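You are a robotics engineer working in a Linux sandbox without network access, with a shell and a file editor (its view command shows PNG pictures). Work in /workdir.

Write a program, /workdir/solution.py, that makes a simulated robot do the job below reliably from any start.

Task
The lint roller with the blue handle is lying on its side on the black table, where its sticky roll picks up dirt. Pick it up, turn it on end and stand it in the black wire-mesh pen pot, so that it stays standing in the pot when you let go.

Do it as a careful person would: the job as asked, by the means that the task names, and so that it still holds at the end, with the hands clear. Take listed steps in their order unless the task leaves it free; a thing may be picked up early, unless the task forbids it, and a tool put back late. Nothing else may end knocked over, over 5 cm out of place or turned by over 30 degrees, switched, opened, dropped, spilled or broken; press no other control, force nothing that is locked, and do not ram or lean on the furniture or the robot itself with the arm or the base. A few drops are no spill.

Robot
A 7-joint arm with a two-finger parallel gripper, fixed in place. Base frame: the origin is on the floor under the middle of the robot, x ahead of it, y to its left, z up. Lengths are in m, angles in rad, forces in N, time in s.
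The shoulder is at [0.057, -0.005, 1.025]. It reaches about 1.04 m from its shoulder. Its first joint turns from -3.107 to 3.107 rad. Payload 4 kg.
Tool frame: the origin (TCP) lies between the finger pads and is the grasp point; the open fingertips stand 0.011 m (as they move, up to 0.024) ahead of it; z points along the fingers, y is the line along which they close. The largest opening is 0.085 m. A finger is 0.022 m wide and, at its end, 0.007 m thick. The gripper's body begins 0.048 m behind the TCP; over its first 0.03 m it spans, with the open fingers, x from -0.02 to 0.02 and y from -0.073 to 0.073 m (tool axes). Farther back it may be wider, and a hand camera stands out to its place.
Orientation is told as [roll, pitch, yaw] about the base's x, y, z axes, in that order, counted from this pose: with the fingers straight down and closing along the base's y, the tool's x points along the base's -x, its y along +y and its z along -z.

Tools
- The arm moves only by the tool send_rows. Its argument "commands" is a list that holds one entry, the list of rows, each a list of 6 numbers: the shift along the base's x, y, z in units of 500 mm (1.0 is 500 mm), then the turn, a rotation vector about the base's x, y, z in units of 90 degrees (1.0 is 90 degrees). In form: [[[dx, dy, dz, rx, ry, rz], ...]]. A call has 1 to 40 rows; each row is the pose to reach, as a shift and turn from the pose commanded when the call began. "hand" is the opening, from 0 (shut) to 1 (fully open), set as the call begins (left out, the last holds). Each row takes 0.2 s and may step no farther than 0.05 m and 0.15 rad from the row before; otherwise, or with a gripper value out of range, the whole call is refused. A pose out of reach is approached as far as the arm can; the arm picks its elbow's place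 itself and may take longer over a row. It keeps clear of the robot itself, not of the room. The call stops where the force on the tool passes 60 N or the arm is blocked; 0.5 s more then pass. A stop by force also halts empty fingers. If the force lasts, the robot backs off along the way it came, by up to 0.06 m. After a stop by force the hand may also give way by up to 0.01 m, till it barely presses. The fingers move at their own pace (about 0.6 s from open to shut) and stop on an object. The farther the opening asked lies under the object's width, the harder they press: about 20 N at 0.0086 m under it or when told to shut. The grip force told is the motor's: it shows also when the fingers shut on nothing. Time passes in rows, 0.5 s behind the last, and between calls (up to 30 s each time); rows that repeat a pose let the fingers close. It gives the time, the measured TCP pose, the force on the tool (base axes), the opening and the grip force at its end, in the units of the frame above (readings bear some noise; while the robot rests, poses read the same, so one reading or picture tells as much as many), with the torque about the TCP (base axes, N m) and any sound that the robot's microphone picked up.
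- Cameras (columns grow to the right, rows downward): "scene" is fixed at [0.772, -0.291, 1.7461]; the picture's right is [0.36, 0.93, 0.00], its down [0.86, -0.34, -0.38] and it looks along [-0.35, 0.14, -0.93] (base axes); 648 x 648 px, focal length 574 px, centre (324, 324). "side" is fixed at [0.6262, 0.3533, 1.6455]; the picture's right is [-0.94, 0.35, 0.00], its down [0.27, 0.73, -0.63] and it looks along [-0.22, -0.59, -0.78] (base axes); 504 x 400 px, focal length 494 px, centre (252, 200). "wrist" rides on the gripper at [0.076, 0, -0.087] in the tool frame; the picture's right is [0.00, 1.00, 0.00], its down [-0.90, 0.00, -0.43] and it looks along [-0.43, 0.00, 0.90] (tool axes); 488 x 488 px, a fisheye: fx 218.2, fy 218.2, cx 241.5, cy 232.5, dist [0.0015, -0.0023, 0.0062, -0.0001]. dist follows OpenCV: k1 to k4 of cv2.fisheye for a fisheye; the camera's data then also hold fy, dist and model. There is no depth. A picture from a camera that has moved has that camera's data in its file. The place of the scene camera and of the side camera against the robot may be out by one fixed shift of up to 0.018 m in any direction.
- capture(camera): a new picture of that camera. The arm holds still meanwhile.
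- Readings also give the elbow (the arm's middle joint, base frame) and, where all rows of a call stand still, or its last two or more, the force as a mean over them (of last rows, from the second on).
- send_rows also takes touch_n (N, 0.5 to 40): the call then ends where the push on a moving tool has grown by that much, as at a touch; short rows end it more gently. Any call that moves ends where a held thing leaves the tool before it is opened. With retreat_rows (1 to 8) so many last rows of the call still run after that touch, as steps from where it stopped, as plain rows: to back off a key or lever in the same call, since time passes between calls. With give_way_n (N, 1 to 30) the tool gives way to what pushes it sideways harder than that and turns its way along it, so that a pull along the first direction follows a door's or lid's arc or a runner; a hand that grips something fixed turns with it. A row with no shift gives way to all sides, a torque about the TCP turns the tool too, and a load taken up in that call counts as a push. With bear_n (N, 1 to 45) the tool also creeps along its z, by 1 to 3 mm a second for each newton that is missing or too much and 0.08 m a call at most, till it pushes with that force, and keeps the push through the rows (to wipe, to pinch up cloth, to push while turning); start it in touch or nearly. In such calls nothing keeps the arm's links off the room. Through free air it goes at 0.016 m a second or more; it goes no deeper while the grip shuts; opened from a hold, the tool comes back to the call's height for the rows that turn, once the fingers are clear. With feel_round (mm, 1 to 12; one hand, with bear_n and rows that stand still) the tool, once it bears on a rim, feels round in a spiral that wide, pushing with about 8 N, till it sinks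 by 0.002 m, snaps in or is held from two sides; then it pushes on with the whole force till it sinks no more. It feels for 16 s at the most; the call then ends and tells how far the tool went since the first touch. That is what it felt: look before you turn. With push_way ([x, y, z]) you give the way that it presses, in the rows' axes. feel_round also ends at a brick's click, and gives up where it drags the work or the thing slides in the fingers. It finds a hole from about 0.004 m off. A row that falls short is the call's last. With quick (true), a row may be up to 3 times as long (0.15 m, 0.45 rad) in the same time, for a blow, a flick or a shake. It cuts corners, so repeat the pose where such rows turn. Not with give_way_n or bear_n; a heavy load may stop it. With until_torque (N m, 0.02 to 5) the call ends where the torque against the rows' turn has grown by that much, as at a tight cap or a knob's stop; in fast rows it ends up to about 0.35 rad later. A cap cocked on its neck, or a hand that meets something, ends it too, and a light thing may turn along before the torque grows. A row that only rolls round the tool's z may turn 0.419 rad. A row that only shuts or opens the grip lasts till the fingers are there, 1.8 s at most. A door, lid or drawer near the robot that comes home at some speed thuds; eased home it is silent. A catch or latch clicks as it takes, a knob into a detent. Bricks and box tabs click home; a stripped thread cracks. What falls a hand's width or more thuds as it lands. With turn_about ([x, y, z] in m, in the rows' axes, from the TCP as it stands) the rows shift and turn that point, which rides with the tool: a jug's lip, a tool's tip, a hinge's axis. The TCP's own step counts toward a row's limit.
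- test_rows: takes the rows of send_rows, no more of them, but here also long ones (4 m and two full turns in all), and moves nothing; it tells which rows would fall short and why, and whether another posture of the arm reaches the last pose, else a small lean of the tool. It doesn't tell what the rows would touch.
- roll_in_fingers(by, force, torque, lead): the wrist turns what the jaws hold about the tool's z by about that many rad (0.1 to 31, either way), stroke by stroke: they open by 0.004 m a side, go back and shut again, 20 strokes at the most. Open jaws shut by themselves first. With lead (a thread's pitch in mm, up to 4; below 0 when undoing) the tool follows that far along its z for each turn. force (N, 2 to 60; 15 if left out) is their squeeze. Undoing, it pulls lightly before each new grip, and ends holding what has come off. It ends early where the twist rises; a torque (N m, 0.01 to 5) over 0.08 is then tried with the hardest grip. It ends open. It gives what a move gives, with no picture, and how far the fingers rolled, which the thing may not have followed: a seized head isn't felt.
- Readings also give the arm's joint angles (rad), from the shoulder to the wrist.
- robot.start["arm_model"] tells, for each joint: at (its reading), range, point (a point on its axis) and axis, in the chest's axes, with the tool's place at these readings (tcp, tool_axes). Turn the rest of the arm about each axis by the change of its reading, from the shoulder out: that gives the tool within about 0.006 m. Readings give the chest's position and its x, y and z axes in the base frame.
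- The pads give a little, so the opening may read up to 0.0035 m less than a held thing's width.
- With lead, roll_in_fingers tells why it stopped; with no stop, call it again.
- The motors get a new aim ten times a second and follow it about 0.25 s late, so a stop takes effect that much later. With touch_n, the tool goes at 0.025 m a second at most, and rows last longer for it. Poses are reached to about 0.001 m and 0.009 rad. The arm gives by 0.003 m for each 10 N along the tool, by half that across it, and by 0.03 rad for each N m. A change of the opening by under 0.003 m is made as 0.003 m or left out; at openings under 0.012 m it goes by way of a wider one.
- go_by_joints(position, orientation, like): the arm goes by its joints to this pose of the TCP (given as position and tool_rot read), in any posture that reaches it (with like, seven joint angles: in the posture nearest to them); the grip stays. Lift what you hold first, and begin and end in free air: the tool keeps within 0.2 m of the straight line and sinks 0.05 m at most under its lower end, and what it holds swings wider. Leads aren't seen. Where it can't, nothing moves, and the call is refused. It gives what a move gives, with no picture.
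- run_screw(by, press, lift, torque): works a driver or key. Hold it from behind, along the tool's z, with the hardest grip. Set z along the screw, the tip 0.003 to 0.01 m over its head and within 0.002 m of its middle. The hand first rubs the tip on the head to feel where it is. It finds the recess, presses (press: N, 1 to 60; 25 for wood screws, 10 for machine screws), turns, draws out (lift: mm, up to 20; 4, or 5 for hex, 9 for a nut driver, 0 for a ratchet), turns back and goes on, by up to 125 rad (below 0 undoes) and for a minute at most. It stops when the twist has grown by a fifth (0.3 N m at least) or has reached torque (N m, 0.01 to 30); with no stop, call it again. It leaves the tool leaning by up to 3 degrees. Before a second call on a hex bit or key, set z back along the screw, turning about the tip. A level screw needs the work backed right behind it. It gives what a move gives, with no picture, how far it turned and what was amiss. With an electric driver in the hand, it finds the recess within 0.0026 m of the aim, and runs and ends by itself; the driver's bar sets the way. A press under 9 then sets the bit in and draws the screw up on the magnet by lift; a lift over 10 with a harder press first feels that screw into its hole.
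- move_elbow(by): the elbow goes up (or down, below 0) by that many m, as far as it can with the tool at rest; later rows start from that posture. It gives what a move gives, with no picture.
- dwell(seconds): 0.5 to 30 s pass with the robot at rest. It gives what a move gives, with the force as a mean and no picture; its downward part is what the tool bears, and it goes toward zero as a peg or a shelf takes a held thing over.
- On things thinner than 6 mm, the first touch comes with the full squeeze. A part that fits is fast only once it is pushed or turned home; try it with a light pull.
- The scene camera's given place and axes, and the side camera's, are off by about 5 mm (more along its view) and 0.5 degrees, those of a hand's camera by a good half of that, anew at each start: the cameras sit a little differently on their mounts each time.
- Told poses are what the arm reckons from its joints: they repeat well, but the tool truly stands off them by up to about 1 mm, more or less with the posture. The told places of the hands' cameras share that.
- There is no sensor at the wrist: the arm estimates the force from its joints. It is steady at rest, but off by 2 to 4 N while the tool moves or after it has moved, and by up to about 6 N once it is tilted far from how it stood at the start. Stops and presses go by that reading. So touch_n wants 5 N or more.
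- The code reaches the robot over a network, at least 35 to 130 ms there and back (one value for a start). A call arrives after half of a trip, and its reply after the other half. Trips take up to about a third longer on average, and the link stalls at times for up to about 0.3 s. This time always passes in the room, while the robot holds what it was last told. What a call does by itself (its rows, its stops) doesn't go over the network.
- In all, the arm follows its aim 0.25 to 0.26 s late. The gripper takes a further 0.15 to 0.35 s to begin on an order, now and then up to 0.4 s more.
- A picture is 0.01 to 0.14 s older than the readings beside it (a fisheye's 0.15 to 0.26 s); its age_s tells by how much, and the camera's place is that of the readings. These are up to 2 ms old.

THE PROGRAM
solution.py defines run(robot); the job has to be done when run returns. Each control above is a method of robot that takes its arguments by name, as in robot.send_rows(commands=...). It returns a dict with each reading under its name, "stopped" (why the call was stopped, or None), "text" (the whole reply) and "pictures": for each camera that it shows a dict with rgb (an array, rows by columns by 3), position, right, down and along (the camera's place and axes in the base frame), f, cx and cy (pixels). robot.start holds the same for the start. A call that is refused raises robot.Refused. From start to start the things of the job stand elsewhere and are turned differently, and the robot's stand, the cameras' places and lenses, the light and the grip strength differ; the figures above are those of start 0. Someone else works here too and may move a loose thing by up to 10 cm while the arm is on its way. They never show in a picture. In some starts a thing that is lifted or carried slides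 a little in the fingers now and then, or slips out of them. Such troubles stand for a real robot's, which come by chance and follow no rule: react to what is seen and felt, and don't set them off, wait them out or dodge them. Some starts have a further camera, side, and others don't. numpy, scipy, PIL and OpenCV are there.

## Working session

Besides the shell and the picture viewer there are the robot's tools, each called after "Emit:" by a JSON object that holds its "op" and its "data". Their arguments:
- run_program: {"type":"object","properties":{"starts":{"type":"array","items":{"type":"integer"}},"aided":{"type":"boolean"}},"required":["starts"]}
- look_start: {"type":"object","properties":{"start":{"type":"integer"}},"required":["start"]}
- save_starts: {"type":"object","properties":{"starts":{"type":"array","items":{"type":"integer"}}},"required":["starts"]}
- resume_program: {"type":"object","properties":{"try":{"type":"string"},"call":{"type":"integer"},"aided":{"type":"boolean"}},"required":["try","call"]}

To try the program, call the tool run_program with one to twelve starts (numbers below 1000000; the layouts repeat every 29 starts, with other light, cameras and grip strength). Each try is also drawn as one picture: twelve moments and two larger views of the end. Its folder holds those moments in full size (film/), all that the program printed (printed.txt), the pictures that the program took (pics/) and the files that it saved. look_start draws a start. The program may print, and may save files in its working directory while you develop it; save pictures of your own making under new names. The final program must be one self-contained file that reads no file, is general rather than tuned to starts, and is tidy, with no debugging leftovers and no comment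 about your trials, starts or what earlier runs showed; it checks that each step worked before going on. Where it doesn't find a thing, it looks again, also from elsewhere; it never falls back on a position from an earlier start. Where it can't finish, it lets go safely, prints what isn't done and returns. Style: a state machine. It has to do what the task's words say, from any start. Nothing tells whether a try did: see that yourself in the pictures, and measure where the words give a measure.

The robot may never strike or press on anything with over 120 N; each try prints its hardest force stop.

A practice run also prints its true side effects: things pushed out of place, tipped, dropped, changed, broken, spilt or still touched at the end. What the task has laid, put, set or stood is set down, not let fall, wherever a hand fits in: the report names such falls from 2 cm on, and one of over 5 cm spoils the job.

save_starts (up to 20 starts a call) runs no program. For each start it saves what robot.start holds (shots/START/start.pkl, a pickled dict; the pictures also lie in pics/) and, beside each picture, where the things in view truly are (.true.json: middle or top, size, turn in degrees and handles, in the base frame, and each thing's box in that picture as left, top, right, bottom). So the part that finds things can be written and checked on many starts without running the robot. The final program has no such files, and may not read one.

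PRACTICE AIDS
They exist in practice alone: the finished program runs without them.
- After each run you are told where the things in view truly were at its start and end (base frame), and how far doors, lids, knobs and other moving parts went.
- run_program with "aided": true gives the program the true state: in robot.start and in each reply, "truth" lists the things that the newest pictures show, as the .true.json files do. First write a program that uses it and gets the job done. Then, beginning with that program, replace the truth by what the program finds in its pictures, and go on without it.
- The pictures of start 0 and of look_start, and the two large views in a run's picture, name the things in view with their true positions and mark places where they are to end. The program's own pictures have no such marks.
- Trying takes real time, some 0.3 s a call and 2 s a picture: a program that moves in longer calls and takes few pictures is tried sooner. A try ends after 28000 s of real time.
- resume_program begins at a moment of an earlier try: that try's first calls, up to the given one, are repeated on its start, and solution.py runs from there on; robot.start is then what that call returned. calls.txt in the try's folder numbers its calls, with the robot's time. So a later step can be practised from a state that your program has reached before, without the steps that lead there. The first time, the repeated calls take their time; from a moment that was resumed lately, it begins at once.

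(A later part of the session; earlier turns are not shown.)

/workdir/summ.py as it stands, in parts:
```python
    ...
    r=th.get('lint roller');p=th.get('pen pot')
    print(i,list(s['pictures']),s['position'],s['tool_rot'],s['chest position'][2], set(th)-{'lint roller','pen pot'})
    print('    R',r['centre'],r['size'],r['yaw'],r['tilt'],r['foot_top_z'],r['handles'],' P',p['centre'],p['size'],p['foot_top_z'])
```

View /workdir/v/a.png

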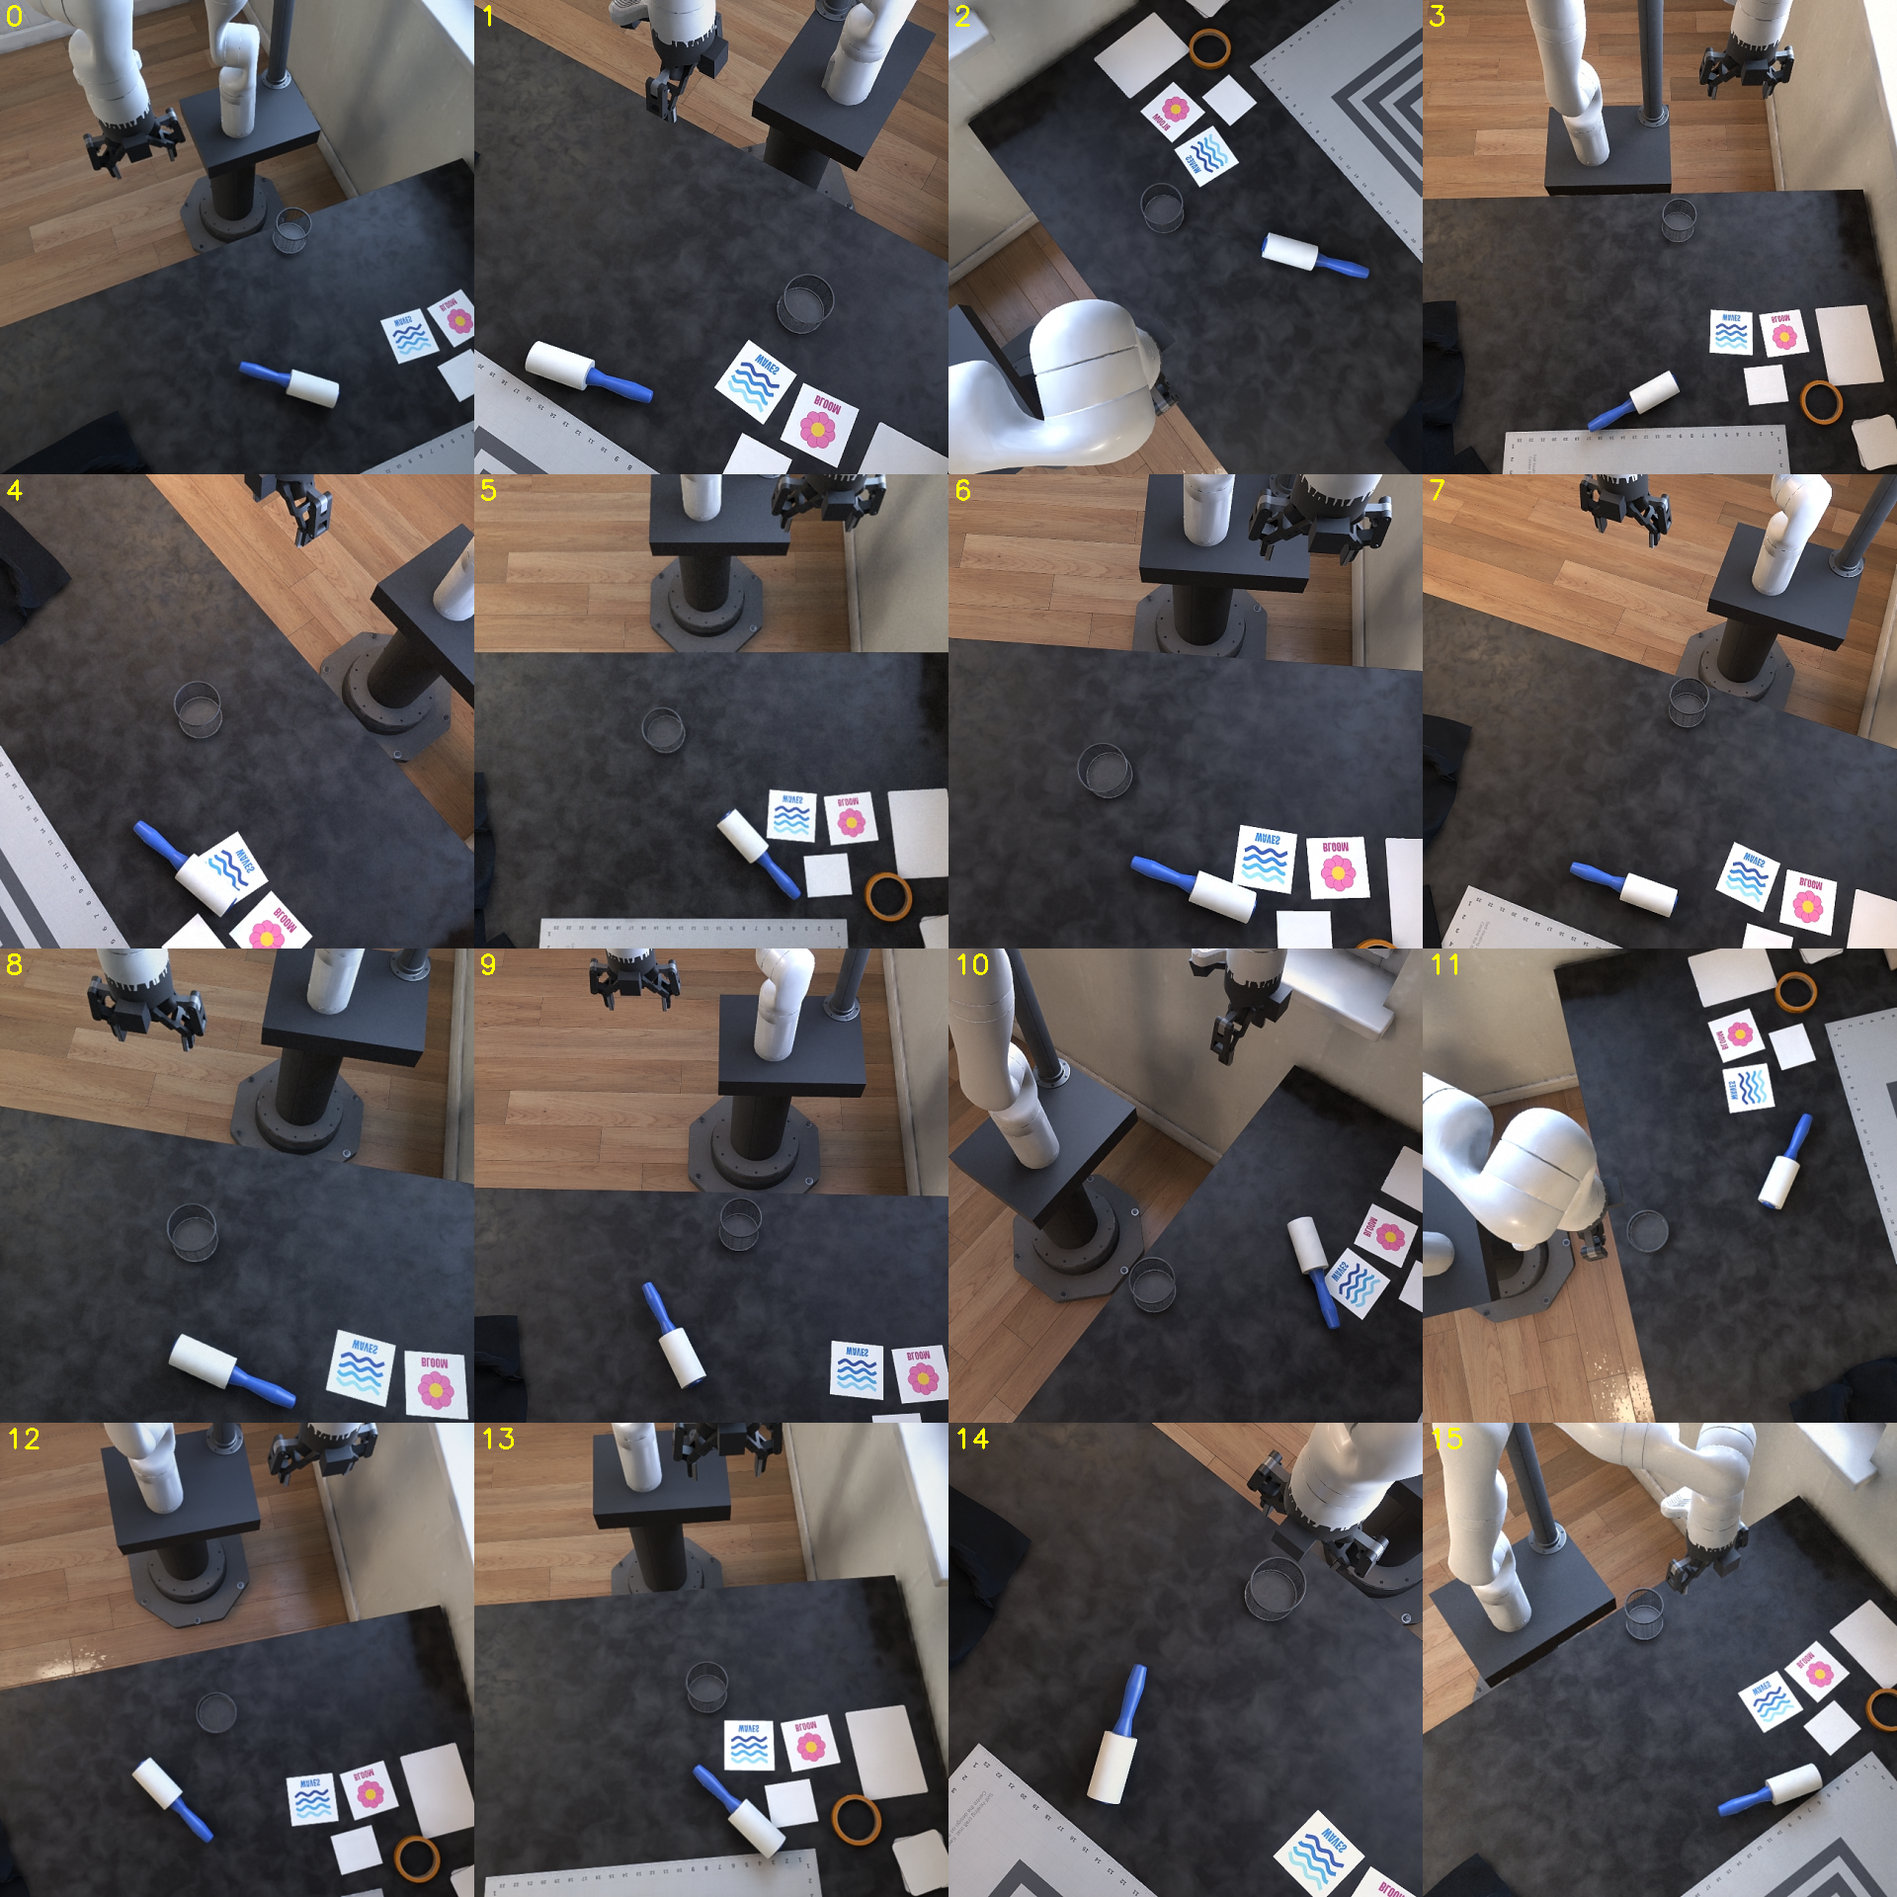

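View /workdir/v/b.png

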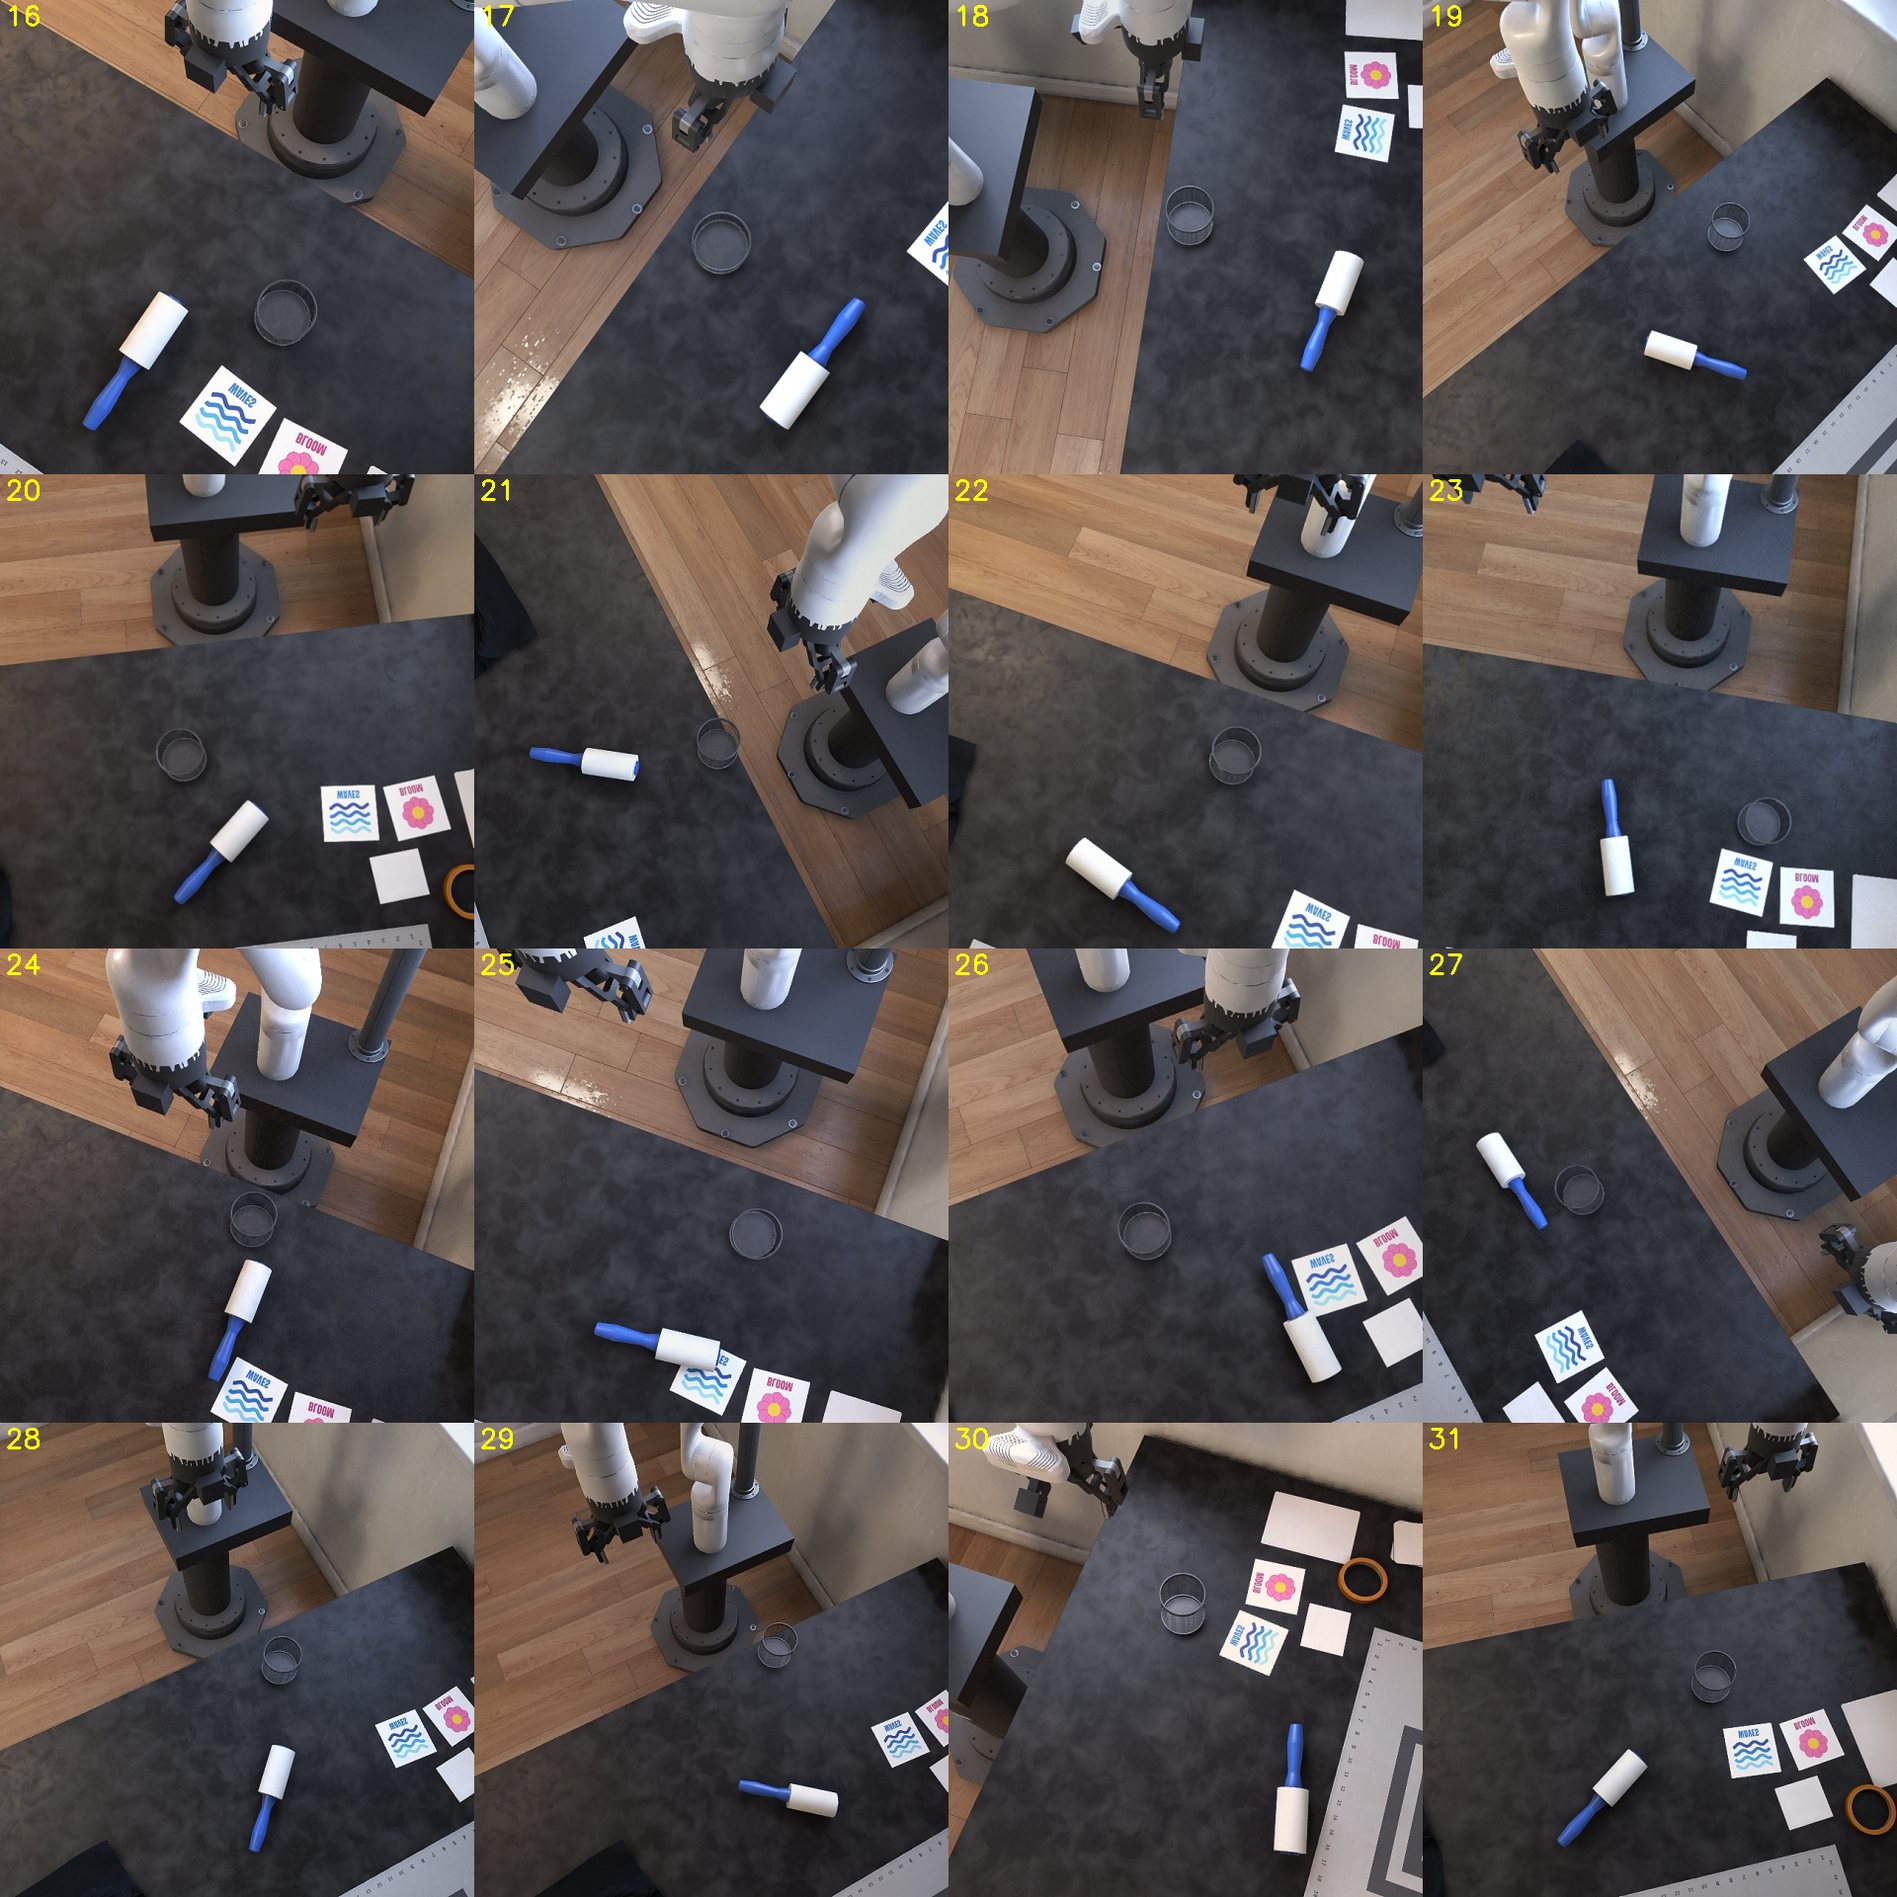

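View /workdir/v/c.png

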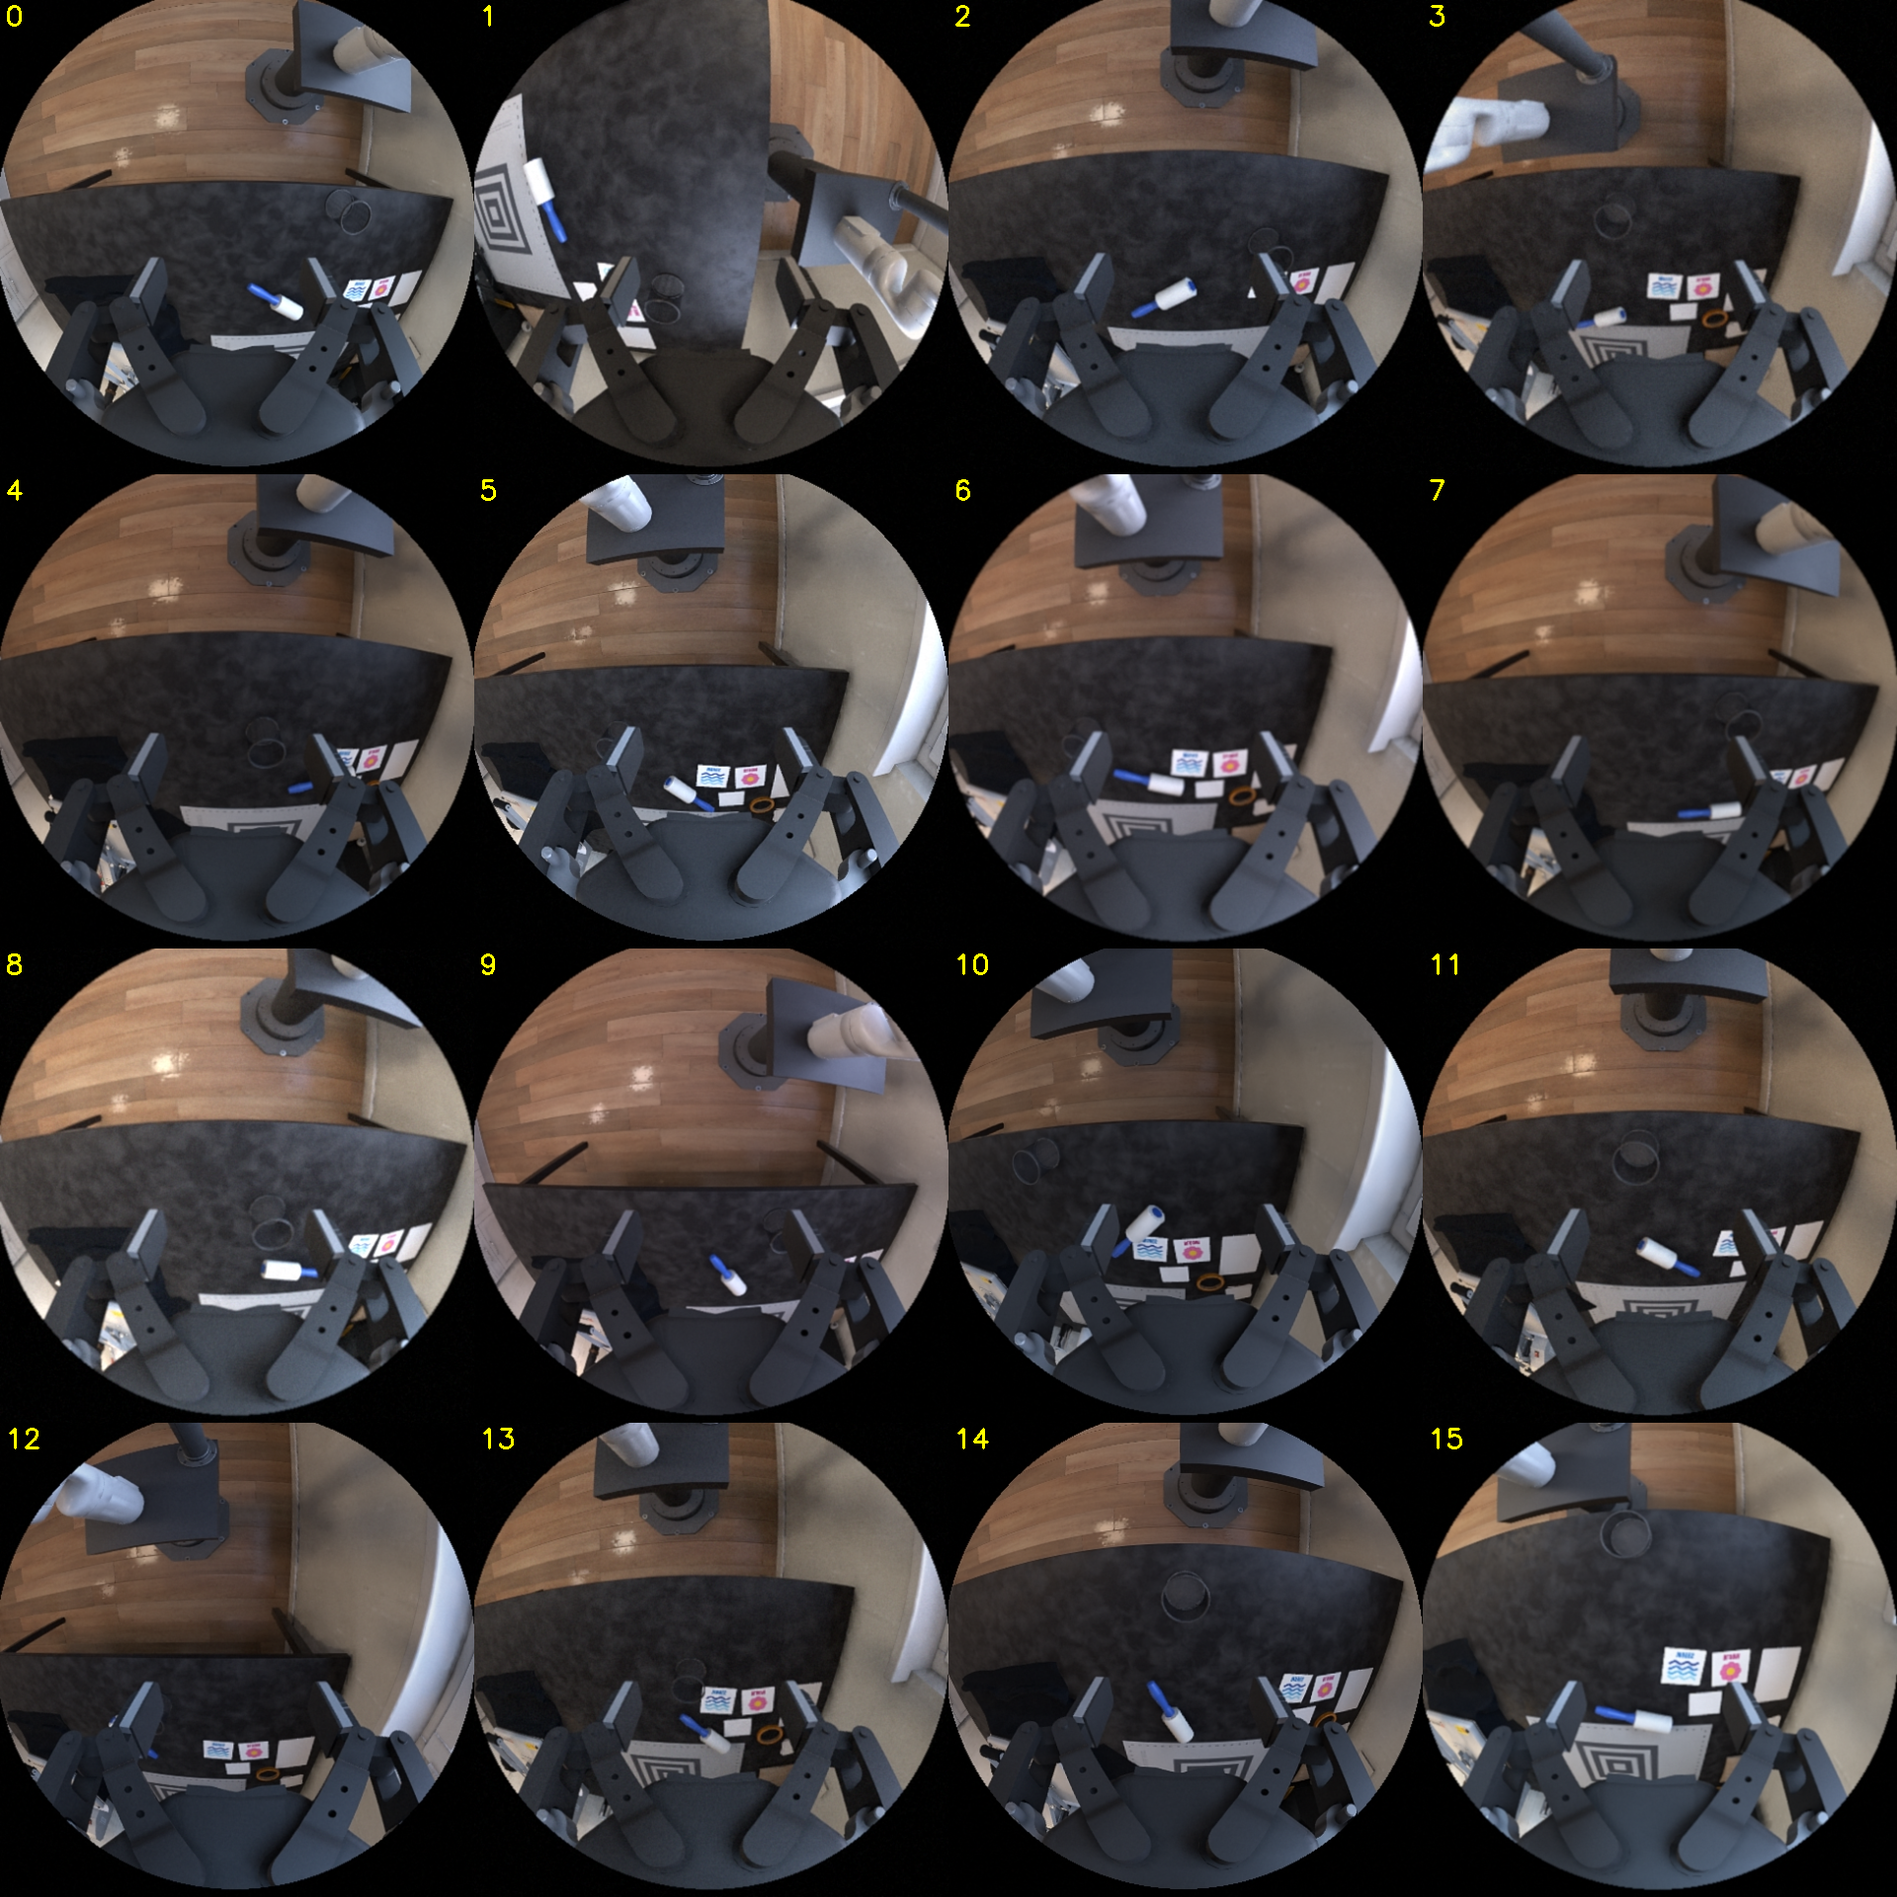

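```bash
cd /workdir; cat > crops.py <<'E'
import pickle,sys,json,numpy as np,cv2
rows=[]
for name in ['lint roller','pen pot']:
  ims=[]
  for i in [1,4,14,16,17,25]:
    s=pickle.load(open(f'shots/{i}/start.pkl','rb'))
    th={t['name']:t for t in json.load(open(f'shots/{i}/pics/000_scene.true.json'))['things']}
    b=th[name]['box'];cx,cy=(b[0]+b[2])/2,(b[1]+b[3])/2
    h=110 if name[0]=='l' else 60
    im=s['pictures']['scene']['rgb'][:,:,::-1].copy()
    c=cv2.getRectSubPix(im,(2*h,2*h),(cx,cy))
    ims.append(cv2.resize(c,(480,480),interpolation=cv2.INTER_CUBIC))
  rows+= [np.hstack(ims[:3]),np.hstack(ims[3:])]
cv2.imwrite('v/e.png',np.vstack(rows))
E
python3 crops.py
```

```text
(no output)
```

View /workdir/v/e.png

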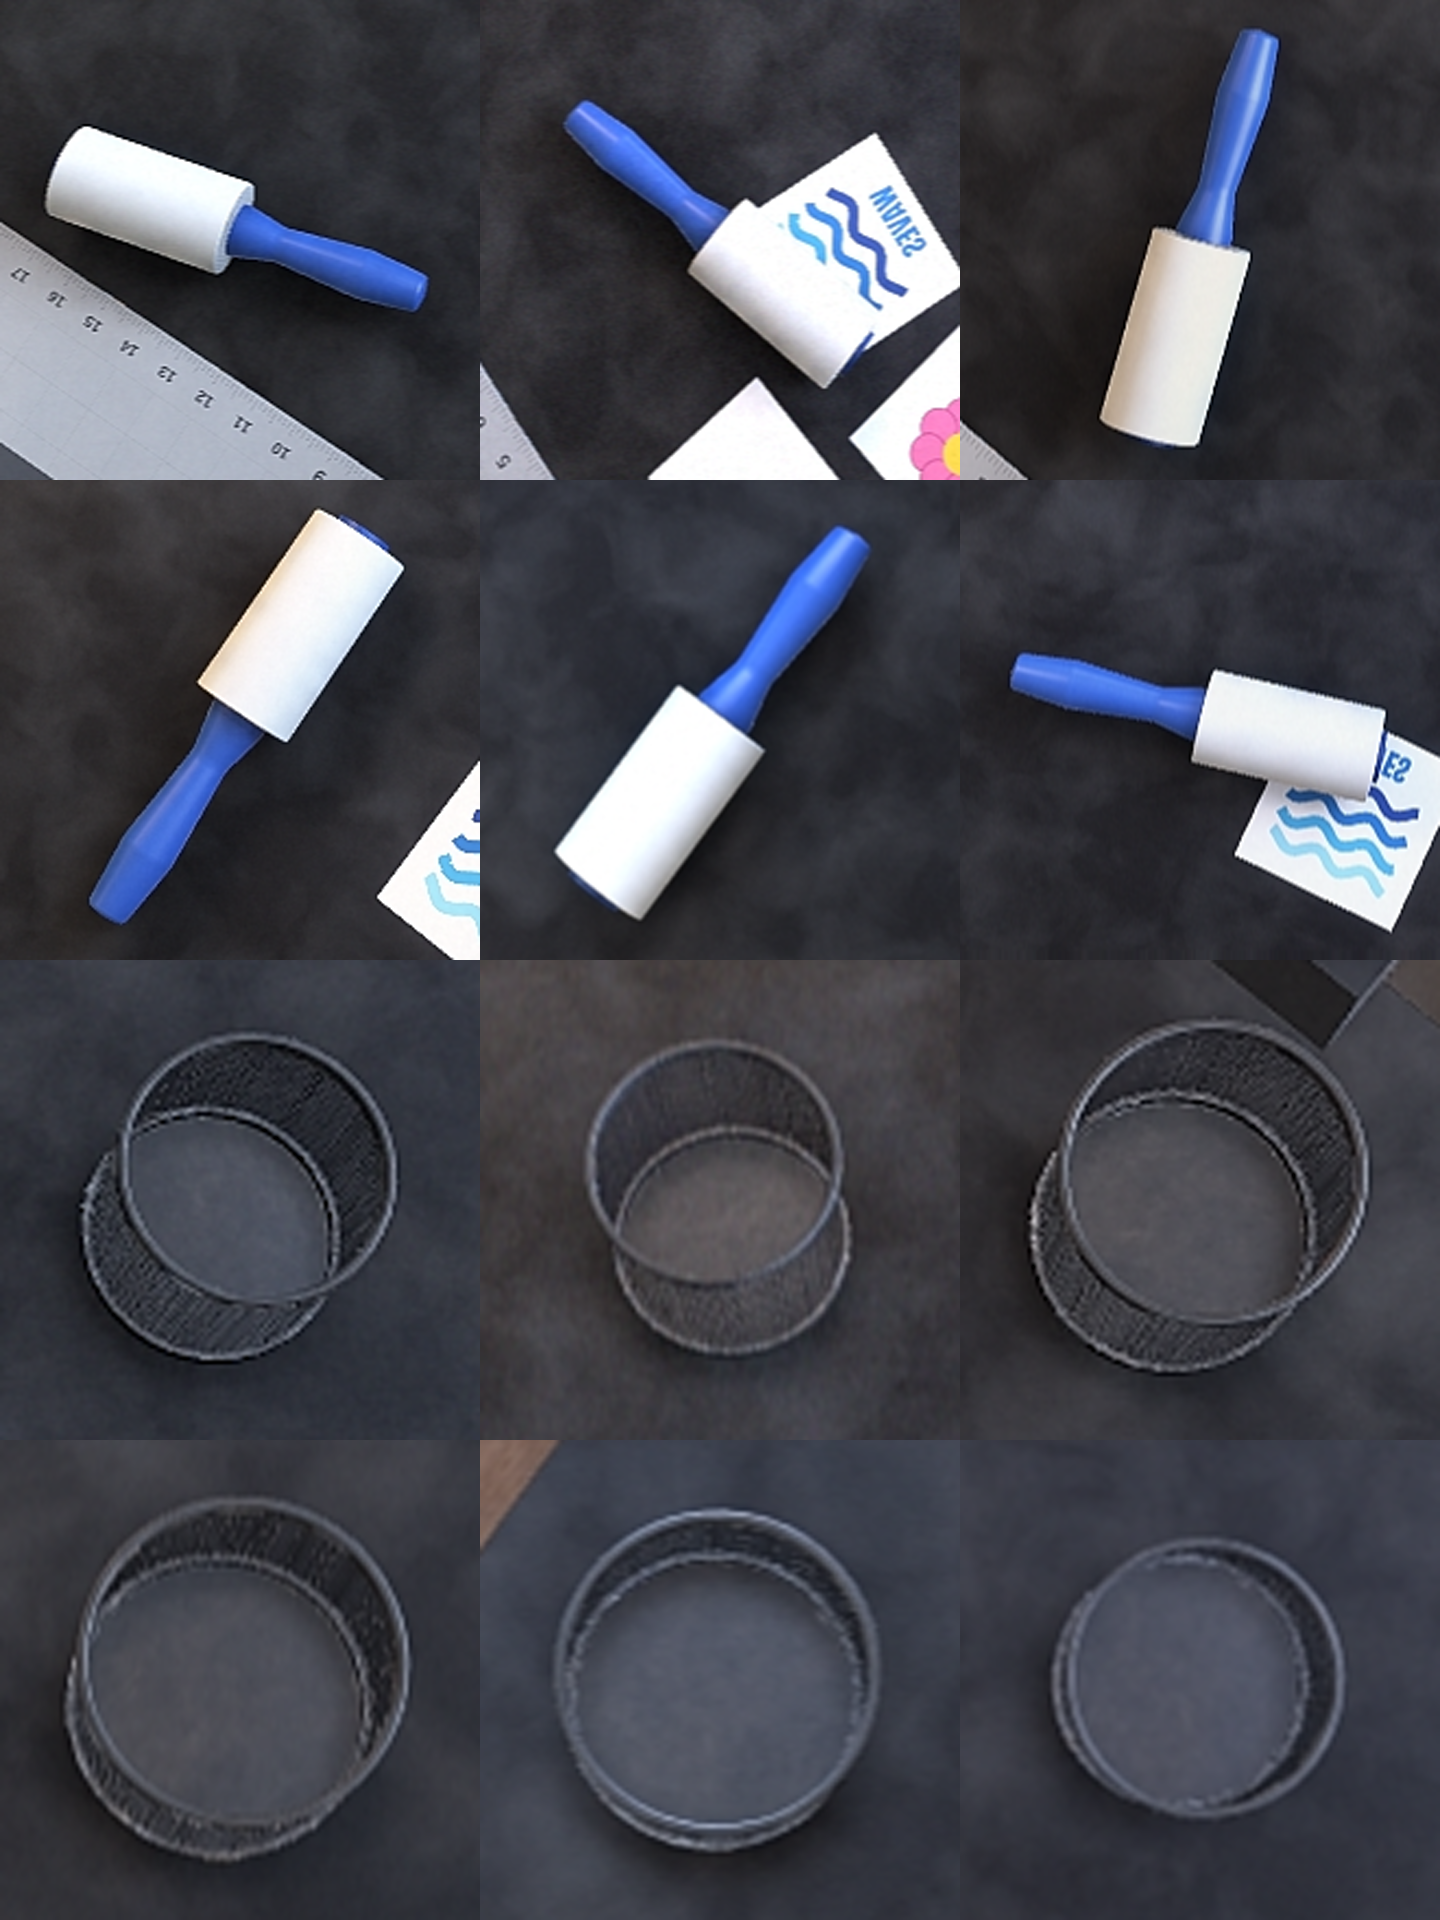

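```bash
cd /workdir; mkdir -p dev; cat > dev/common.py <<'E'
import pickle,json,glob,os,numpy as np,cv2
from scipy.spatial.transform import Rotation as Rot
def load(i):
    s=pickle.load(open(f'/workdir/shots/{i}/start.pkl','rb'))
    th={}
    for f in glob.glob(f'/workdir/shots/{i}/pics/*.true.json'):
        for t in json.load(open(f))['things']: th[t['name']]=t
    return s,th
E
cat > dev/reach.py <<'E'
from common import *
for i in range(29):
    s,th=load(i); r=th['lint roller'];p=th['pen pot']
    c=np.array(r['centre']);y=np.radians(r['yaw']);a=np.array([np.cos(y),np.sin(y),0]);b=np.cross([0,0,1],a)
    G=c-0.035*a
    S=np.array([0.06,0,1.025])
    out=[]
    for psimax in (0,15,30):
        best=None
        for phi in range(50,-61,-5):
            for psi in np.linspace(-psimax,psimax,5):
                f,q=np.radians([phi,psi])
                z=np.sin(f)*a+np.cos(f)*(np.cos(q)*np.array([0,0,-1])+np.sin(q)*b)
                W=G-0.3095*z
                if np.linalg.norm(W-S)<0.72: best=phi;break
            if best is not None:break
        out.append(best)
    rel=(r['yaw']-np.degrees(np.arctan2(c[1],c[0]-.06))+180)%360-180
    print(i,'dist %.2f rel yaw %4d'%(np.linalg.norm((G-S)[:2]),rel),out,'pot dist %.2f'%np.linalg.norm((np.array(p['centre'])-S)[:2]),'pot-grip %.2f'%np.linalg.norm((np.array(p['centre'])-G)[:2]),s['joint angles'])
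E
cd dev; python3 reach.py
cat > ortho.py <<'E'
from common import *
def project(p,X):
    d=X-p['position']; x=d@p['right'];y=d@p['down'];z=d@p['along']
    if p.get('model')=='fisheye':
        r=np.hypot(x,y)+1e-12;t=np.arctan2(r,z);k=p['dist']
        td=t*(1+k[0]*t**2+k[1]*t**4+k[2]*t**6+k[3]*t**8)
        return np.stack([p['cx']+p['f']*td*x/r,p['cy']+p['fy']*td*y/r],-1)
    return np.stack([p['cx']+p['f']*x/z,p['cy']+p['f']*y/z],-1)
if __name__=='__main__':
  ims=[]
  for i in [1,3,5,10,13,15,19,23]:
    s,th=load(i)
    xs=np.arange(-0.4,1.4,0.004);ys=np.arange(-0.9,0.9,0.004)
    if i==1: xs=xs-0.4; ys=ys-0.4
    X=np.stack(list(np.meshgrid(xs[::-1],ys[::-1],indexing='ij'))+[np.full((len(xs),len(ys)),0.76)],-1)
    p=s['pictures']['wrist'];uv=project(p,X).astype('f4')
    im=cv2.remap(p['rgb'],uv[...,0],uv[...,1],cv2.INTER_LINEAR)
    p=s['pictures']['scene'];uv=project(p,X).astype('f4')
    im2=cv2.remap(p['rgb'],uv[...,0],uv[...,1],cv2.INTER_LINEAR)
    im[im2.sum(-1)>0]=im2[im2.sum(-1)>0]
    im=im[:,:,::-1].copy()
    for v in np.arange(-1.2,1.41,0.2):
        k=int((ys[-1]-v)/0.004); cv2.line(im,(k,0),(k,10),(0,255,0)); cv2.putText(im,'%.1f'%v,(k-10,22),0,0.35,(0,255,0))
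        k=int((xs[-1]-v)/0.004); cv2.line(im,(0,k),(10,k),(0,255,0)); cv2.putText(im,'%.1f'%v,(12,k),0,0.35,(0,255,0))
    cv2.putText(im,str(i),(400,440),0,0.8,(0,255,255),2)
    ims.append(im[:450,:450])
  cv2.imwrite('../v/a.png',np.vstack([np.hstack(ims[:4]),np.hstack(ims[4:])]))
E
python3 ortho.py
```

```text
0 dist 0.70 rel yaw   64 [50, 50, 50] pot dist 0.39 pot-grip 0.33 [-0.515, 0.243, 0.339, 1.262, -0.08, 1.651, -2.306]
1 dist 0.75 rel yaw  -69 [50, 50, 50] pot dist 0.49 pot-grip 0.34 [-1.946, 0.201, 0.012, 1.524, -0.003, 1.421, -1.183]
2 dist 0.78 rel yaw  138 [-20, -5, 5] pot dist 0.56 pot-grip 0.36 [0.169, 0.187, 0.553, 1.454, -0.098, 1.529, -2.763]
3 dist 0.68 rel yaw  106 [15, 40, 50] pot dist 0.33 pot-grip 0.46 [1.187, 0.087, 0.012, 1.361, 0.0, 1.693, 1.969]
4 dist 0.77 rel yaw   97 [None, 15, 35] pot dist 0.59 pot-grip 0.25 [-0.072, 0.225, 0.511, 1.396, -0.11, 1.546, -2.569]
5 dist 0.87 rel yaw -145 [-40, -30, -20] pot dist 0.59 pot-grip 0.36 [0.175, 0.161, -0.419, 1.358, 0.068, 1.635, 2.56]
6 dist 0.70 rel yaw   72 [50, 50, 50] pot dist 0.55 pot-grip 0.21 [0.183, 0.021, -0.223, 1.529, 0.005, 1.593, 2.735]
7 dist 0.81 rel yaw   96 [None, None, 25] pot dist 0.42 pot-grip 0.39 [-0.716, 0.141, 0.066, 1.501, -0.009, 1.499, -2.36]
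8 dist 0.81 rel yaw  -98 [None, None, 25] pot dist 0.62 pot-grip 0.26 [-0.185, 0.384, 0.602, 1.323, -0.215, 1.497, -2.374]
9 dist 0.70 rel yaw   45 [50, 50, 50] pot dist 0.49 pot-grip 0.23 [-0.934, 0.056, 0.012, 1.496, 0.0, 1.59, -2.197]
10 dist 0.66 rel yaw  129 [10, 25, 30] pot dist 0.41 pot-grip 0.32 [0.543, 0.236, -0.124, 1.391, 0.028, 1.515, 2.477]
11 dist 0.81 rel yaw -130 [-35, -15, 0] pot dist 0.47 pot-grip 0.36 [0.883, 0.585, 1.681, 1.454, -0.59, 1.728, -2.426]
12 dist 0.73 rel yaw -139 [-5, 5, 10] pot dist 0.54 pot-grip 0.22 [0.85, 0.049, -0.014, 1.499, 0.0, 1.593, 2.278]
13 dist 0.81 rel yaw   31 [50, 50, 50] pot dist 0.60 pot-grip 0.21 [0.143, 0.25, -0.394, 1.18, 0.096, 1.73, 2.628]
14 dist 0.69 rel yaw   36 [50, 50, 50] pot dist 0.41 pot-grip 0.29 [0.14, 0.239, 0.607, 1.4, -0.136, 1.545, -2.683]
15 dist 0.67 rel yaw   56 [50, 50, 50] pot dist 0.31 pot-grip 0.45 [0.717, 0.258, -0.002, 1.309, 0.0, 1.574, 2.419]
16 dist 0.75 rel yaw  175 [-10, -10, -10] pot dist 0.58 pot-grip 0.25 [-0.794, 0.473, -1.279, 1.487, 0.454, 1.515, 2.662]
17 dist 0.63 rel yaw  -86 [50, 50, 50] pot dist 0.42 pot-grip 0.21 [-0.716, 0.414, -1.454, 1.475, 0.41, 1.611, 2.431]
18 dist 0.72 rel yaw   85 [None, 50, 50] pot dist 0.45 pot-grip 0.30 [-0.665, 0.538, -1.403, 1.438, 0.527, 1.597, 2.445]
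19 dist 0.73 rel yaw -125 [-10, 10, 20] pot dist 0.49 pot-grip 0.29 [-0.429, 0.216, 0.351, 1.29, -0.073, 1.649, -2.375]
20 dist 0.83 rel yaw  134 [-35, -15, -5] pot dist 0.63 pot-grip 0.20 [-0.073, 0.298, -0.744, 1.419, 0.201, 1.501, 2.48]
21 dist 0.72 rel yaw  158 [-5, 0, 5] pot dist 0.43 pot-grip 0.30 [-0.086, 0.005, 0.112, 1.496, 0.0, 1.641, -2.944]
22 dist 0.81 rel yaw  -96 [None, None, 25] pot dist 0.53 pot-grip 0.28 [-0.026, 0.009, 0.166, 1.431, -0.002, 1.7, -2.951]
23 dist 0.68 rel yaw   22 [50, 50, 50] pot dist 0.68 pot-grip 0.28 [-0.621, 0.225, 0.169, 1.189, -0.038, 1.73, -2.361]
24 dist 0.59 rel yaw  167 [20, 25, 25] pot dist 0.38 pot-grip 0.21 [2.004, -0.536, 1.375, 1.428, 0.541, 1.792, 2.615]
25 dist 0.68 rel yaw   93 [30, 50, 50] pot dist 0.47 pot-grip 0.27 [-0.272, 0.017, 0.194, 1.424, -0.003, 1.7, -2.677]
26 dist 0.70 rel yaw   -2 [50, 50, 50] pot dist 0.53 pot-grip 0.25 [-0.569, 0.384, -1.1, 1.424, 0.342, 1.536, 2.628]
27 dist 0.70 rel yaw  -74 [50, 50, 50] pot dist 0.59 pot-grip 0.11 [0.504, 0.274, -0.248, 1.422, 0.066, 1.456, 2.389]
28 dist 0.79 rel yaw  150 [-20, -10, -5] pot dist 0.49 pot-grip 0.32 [-0.269, 0.009, 0.075, 1.527, -0.002, 1.604, -2.798]
```

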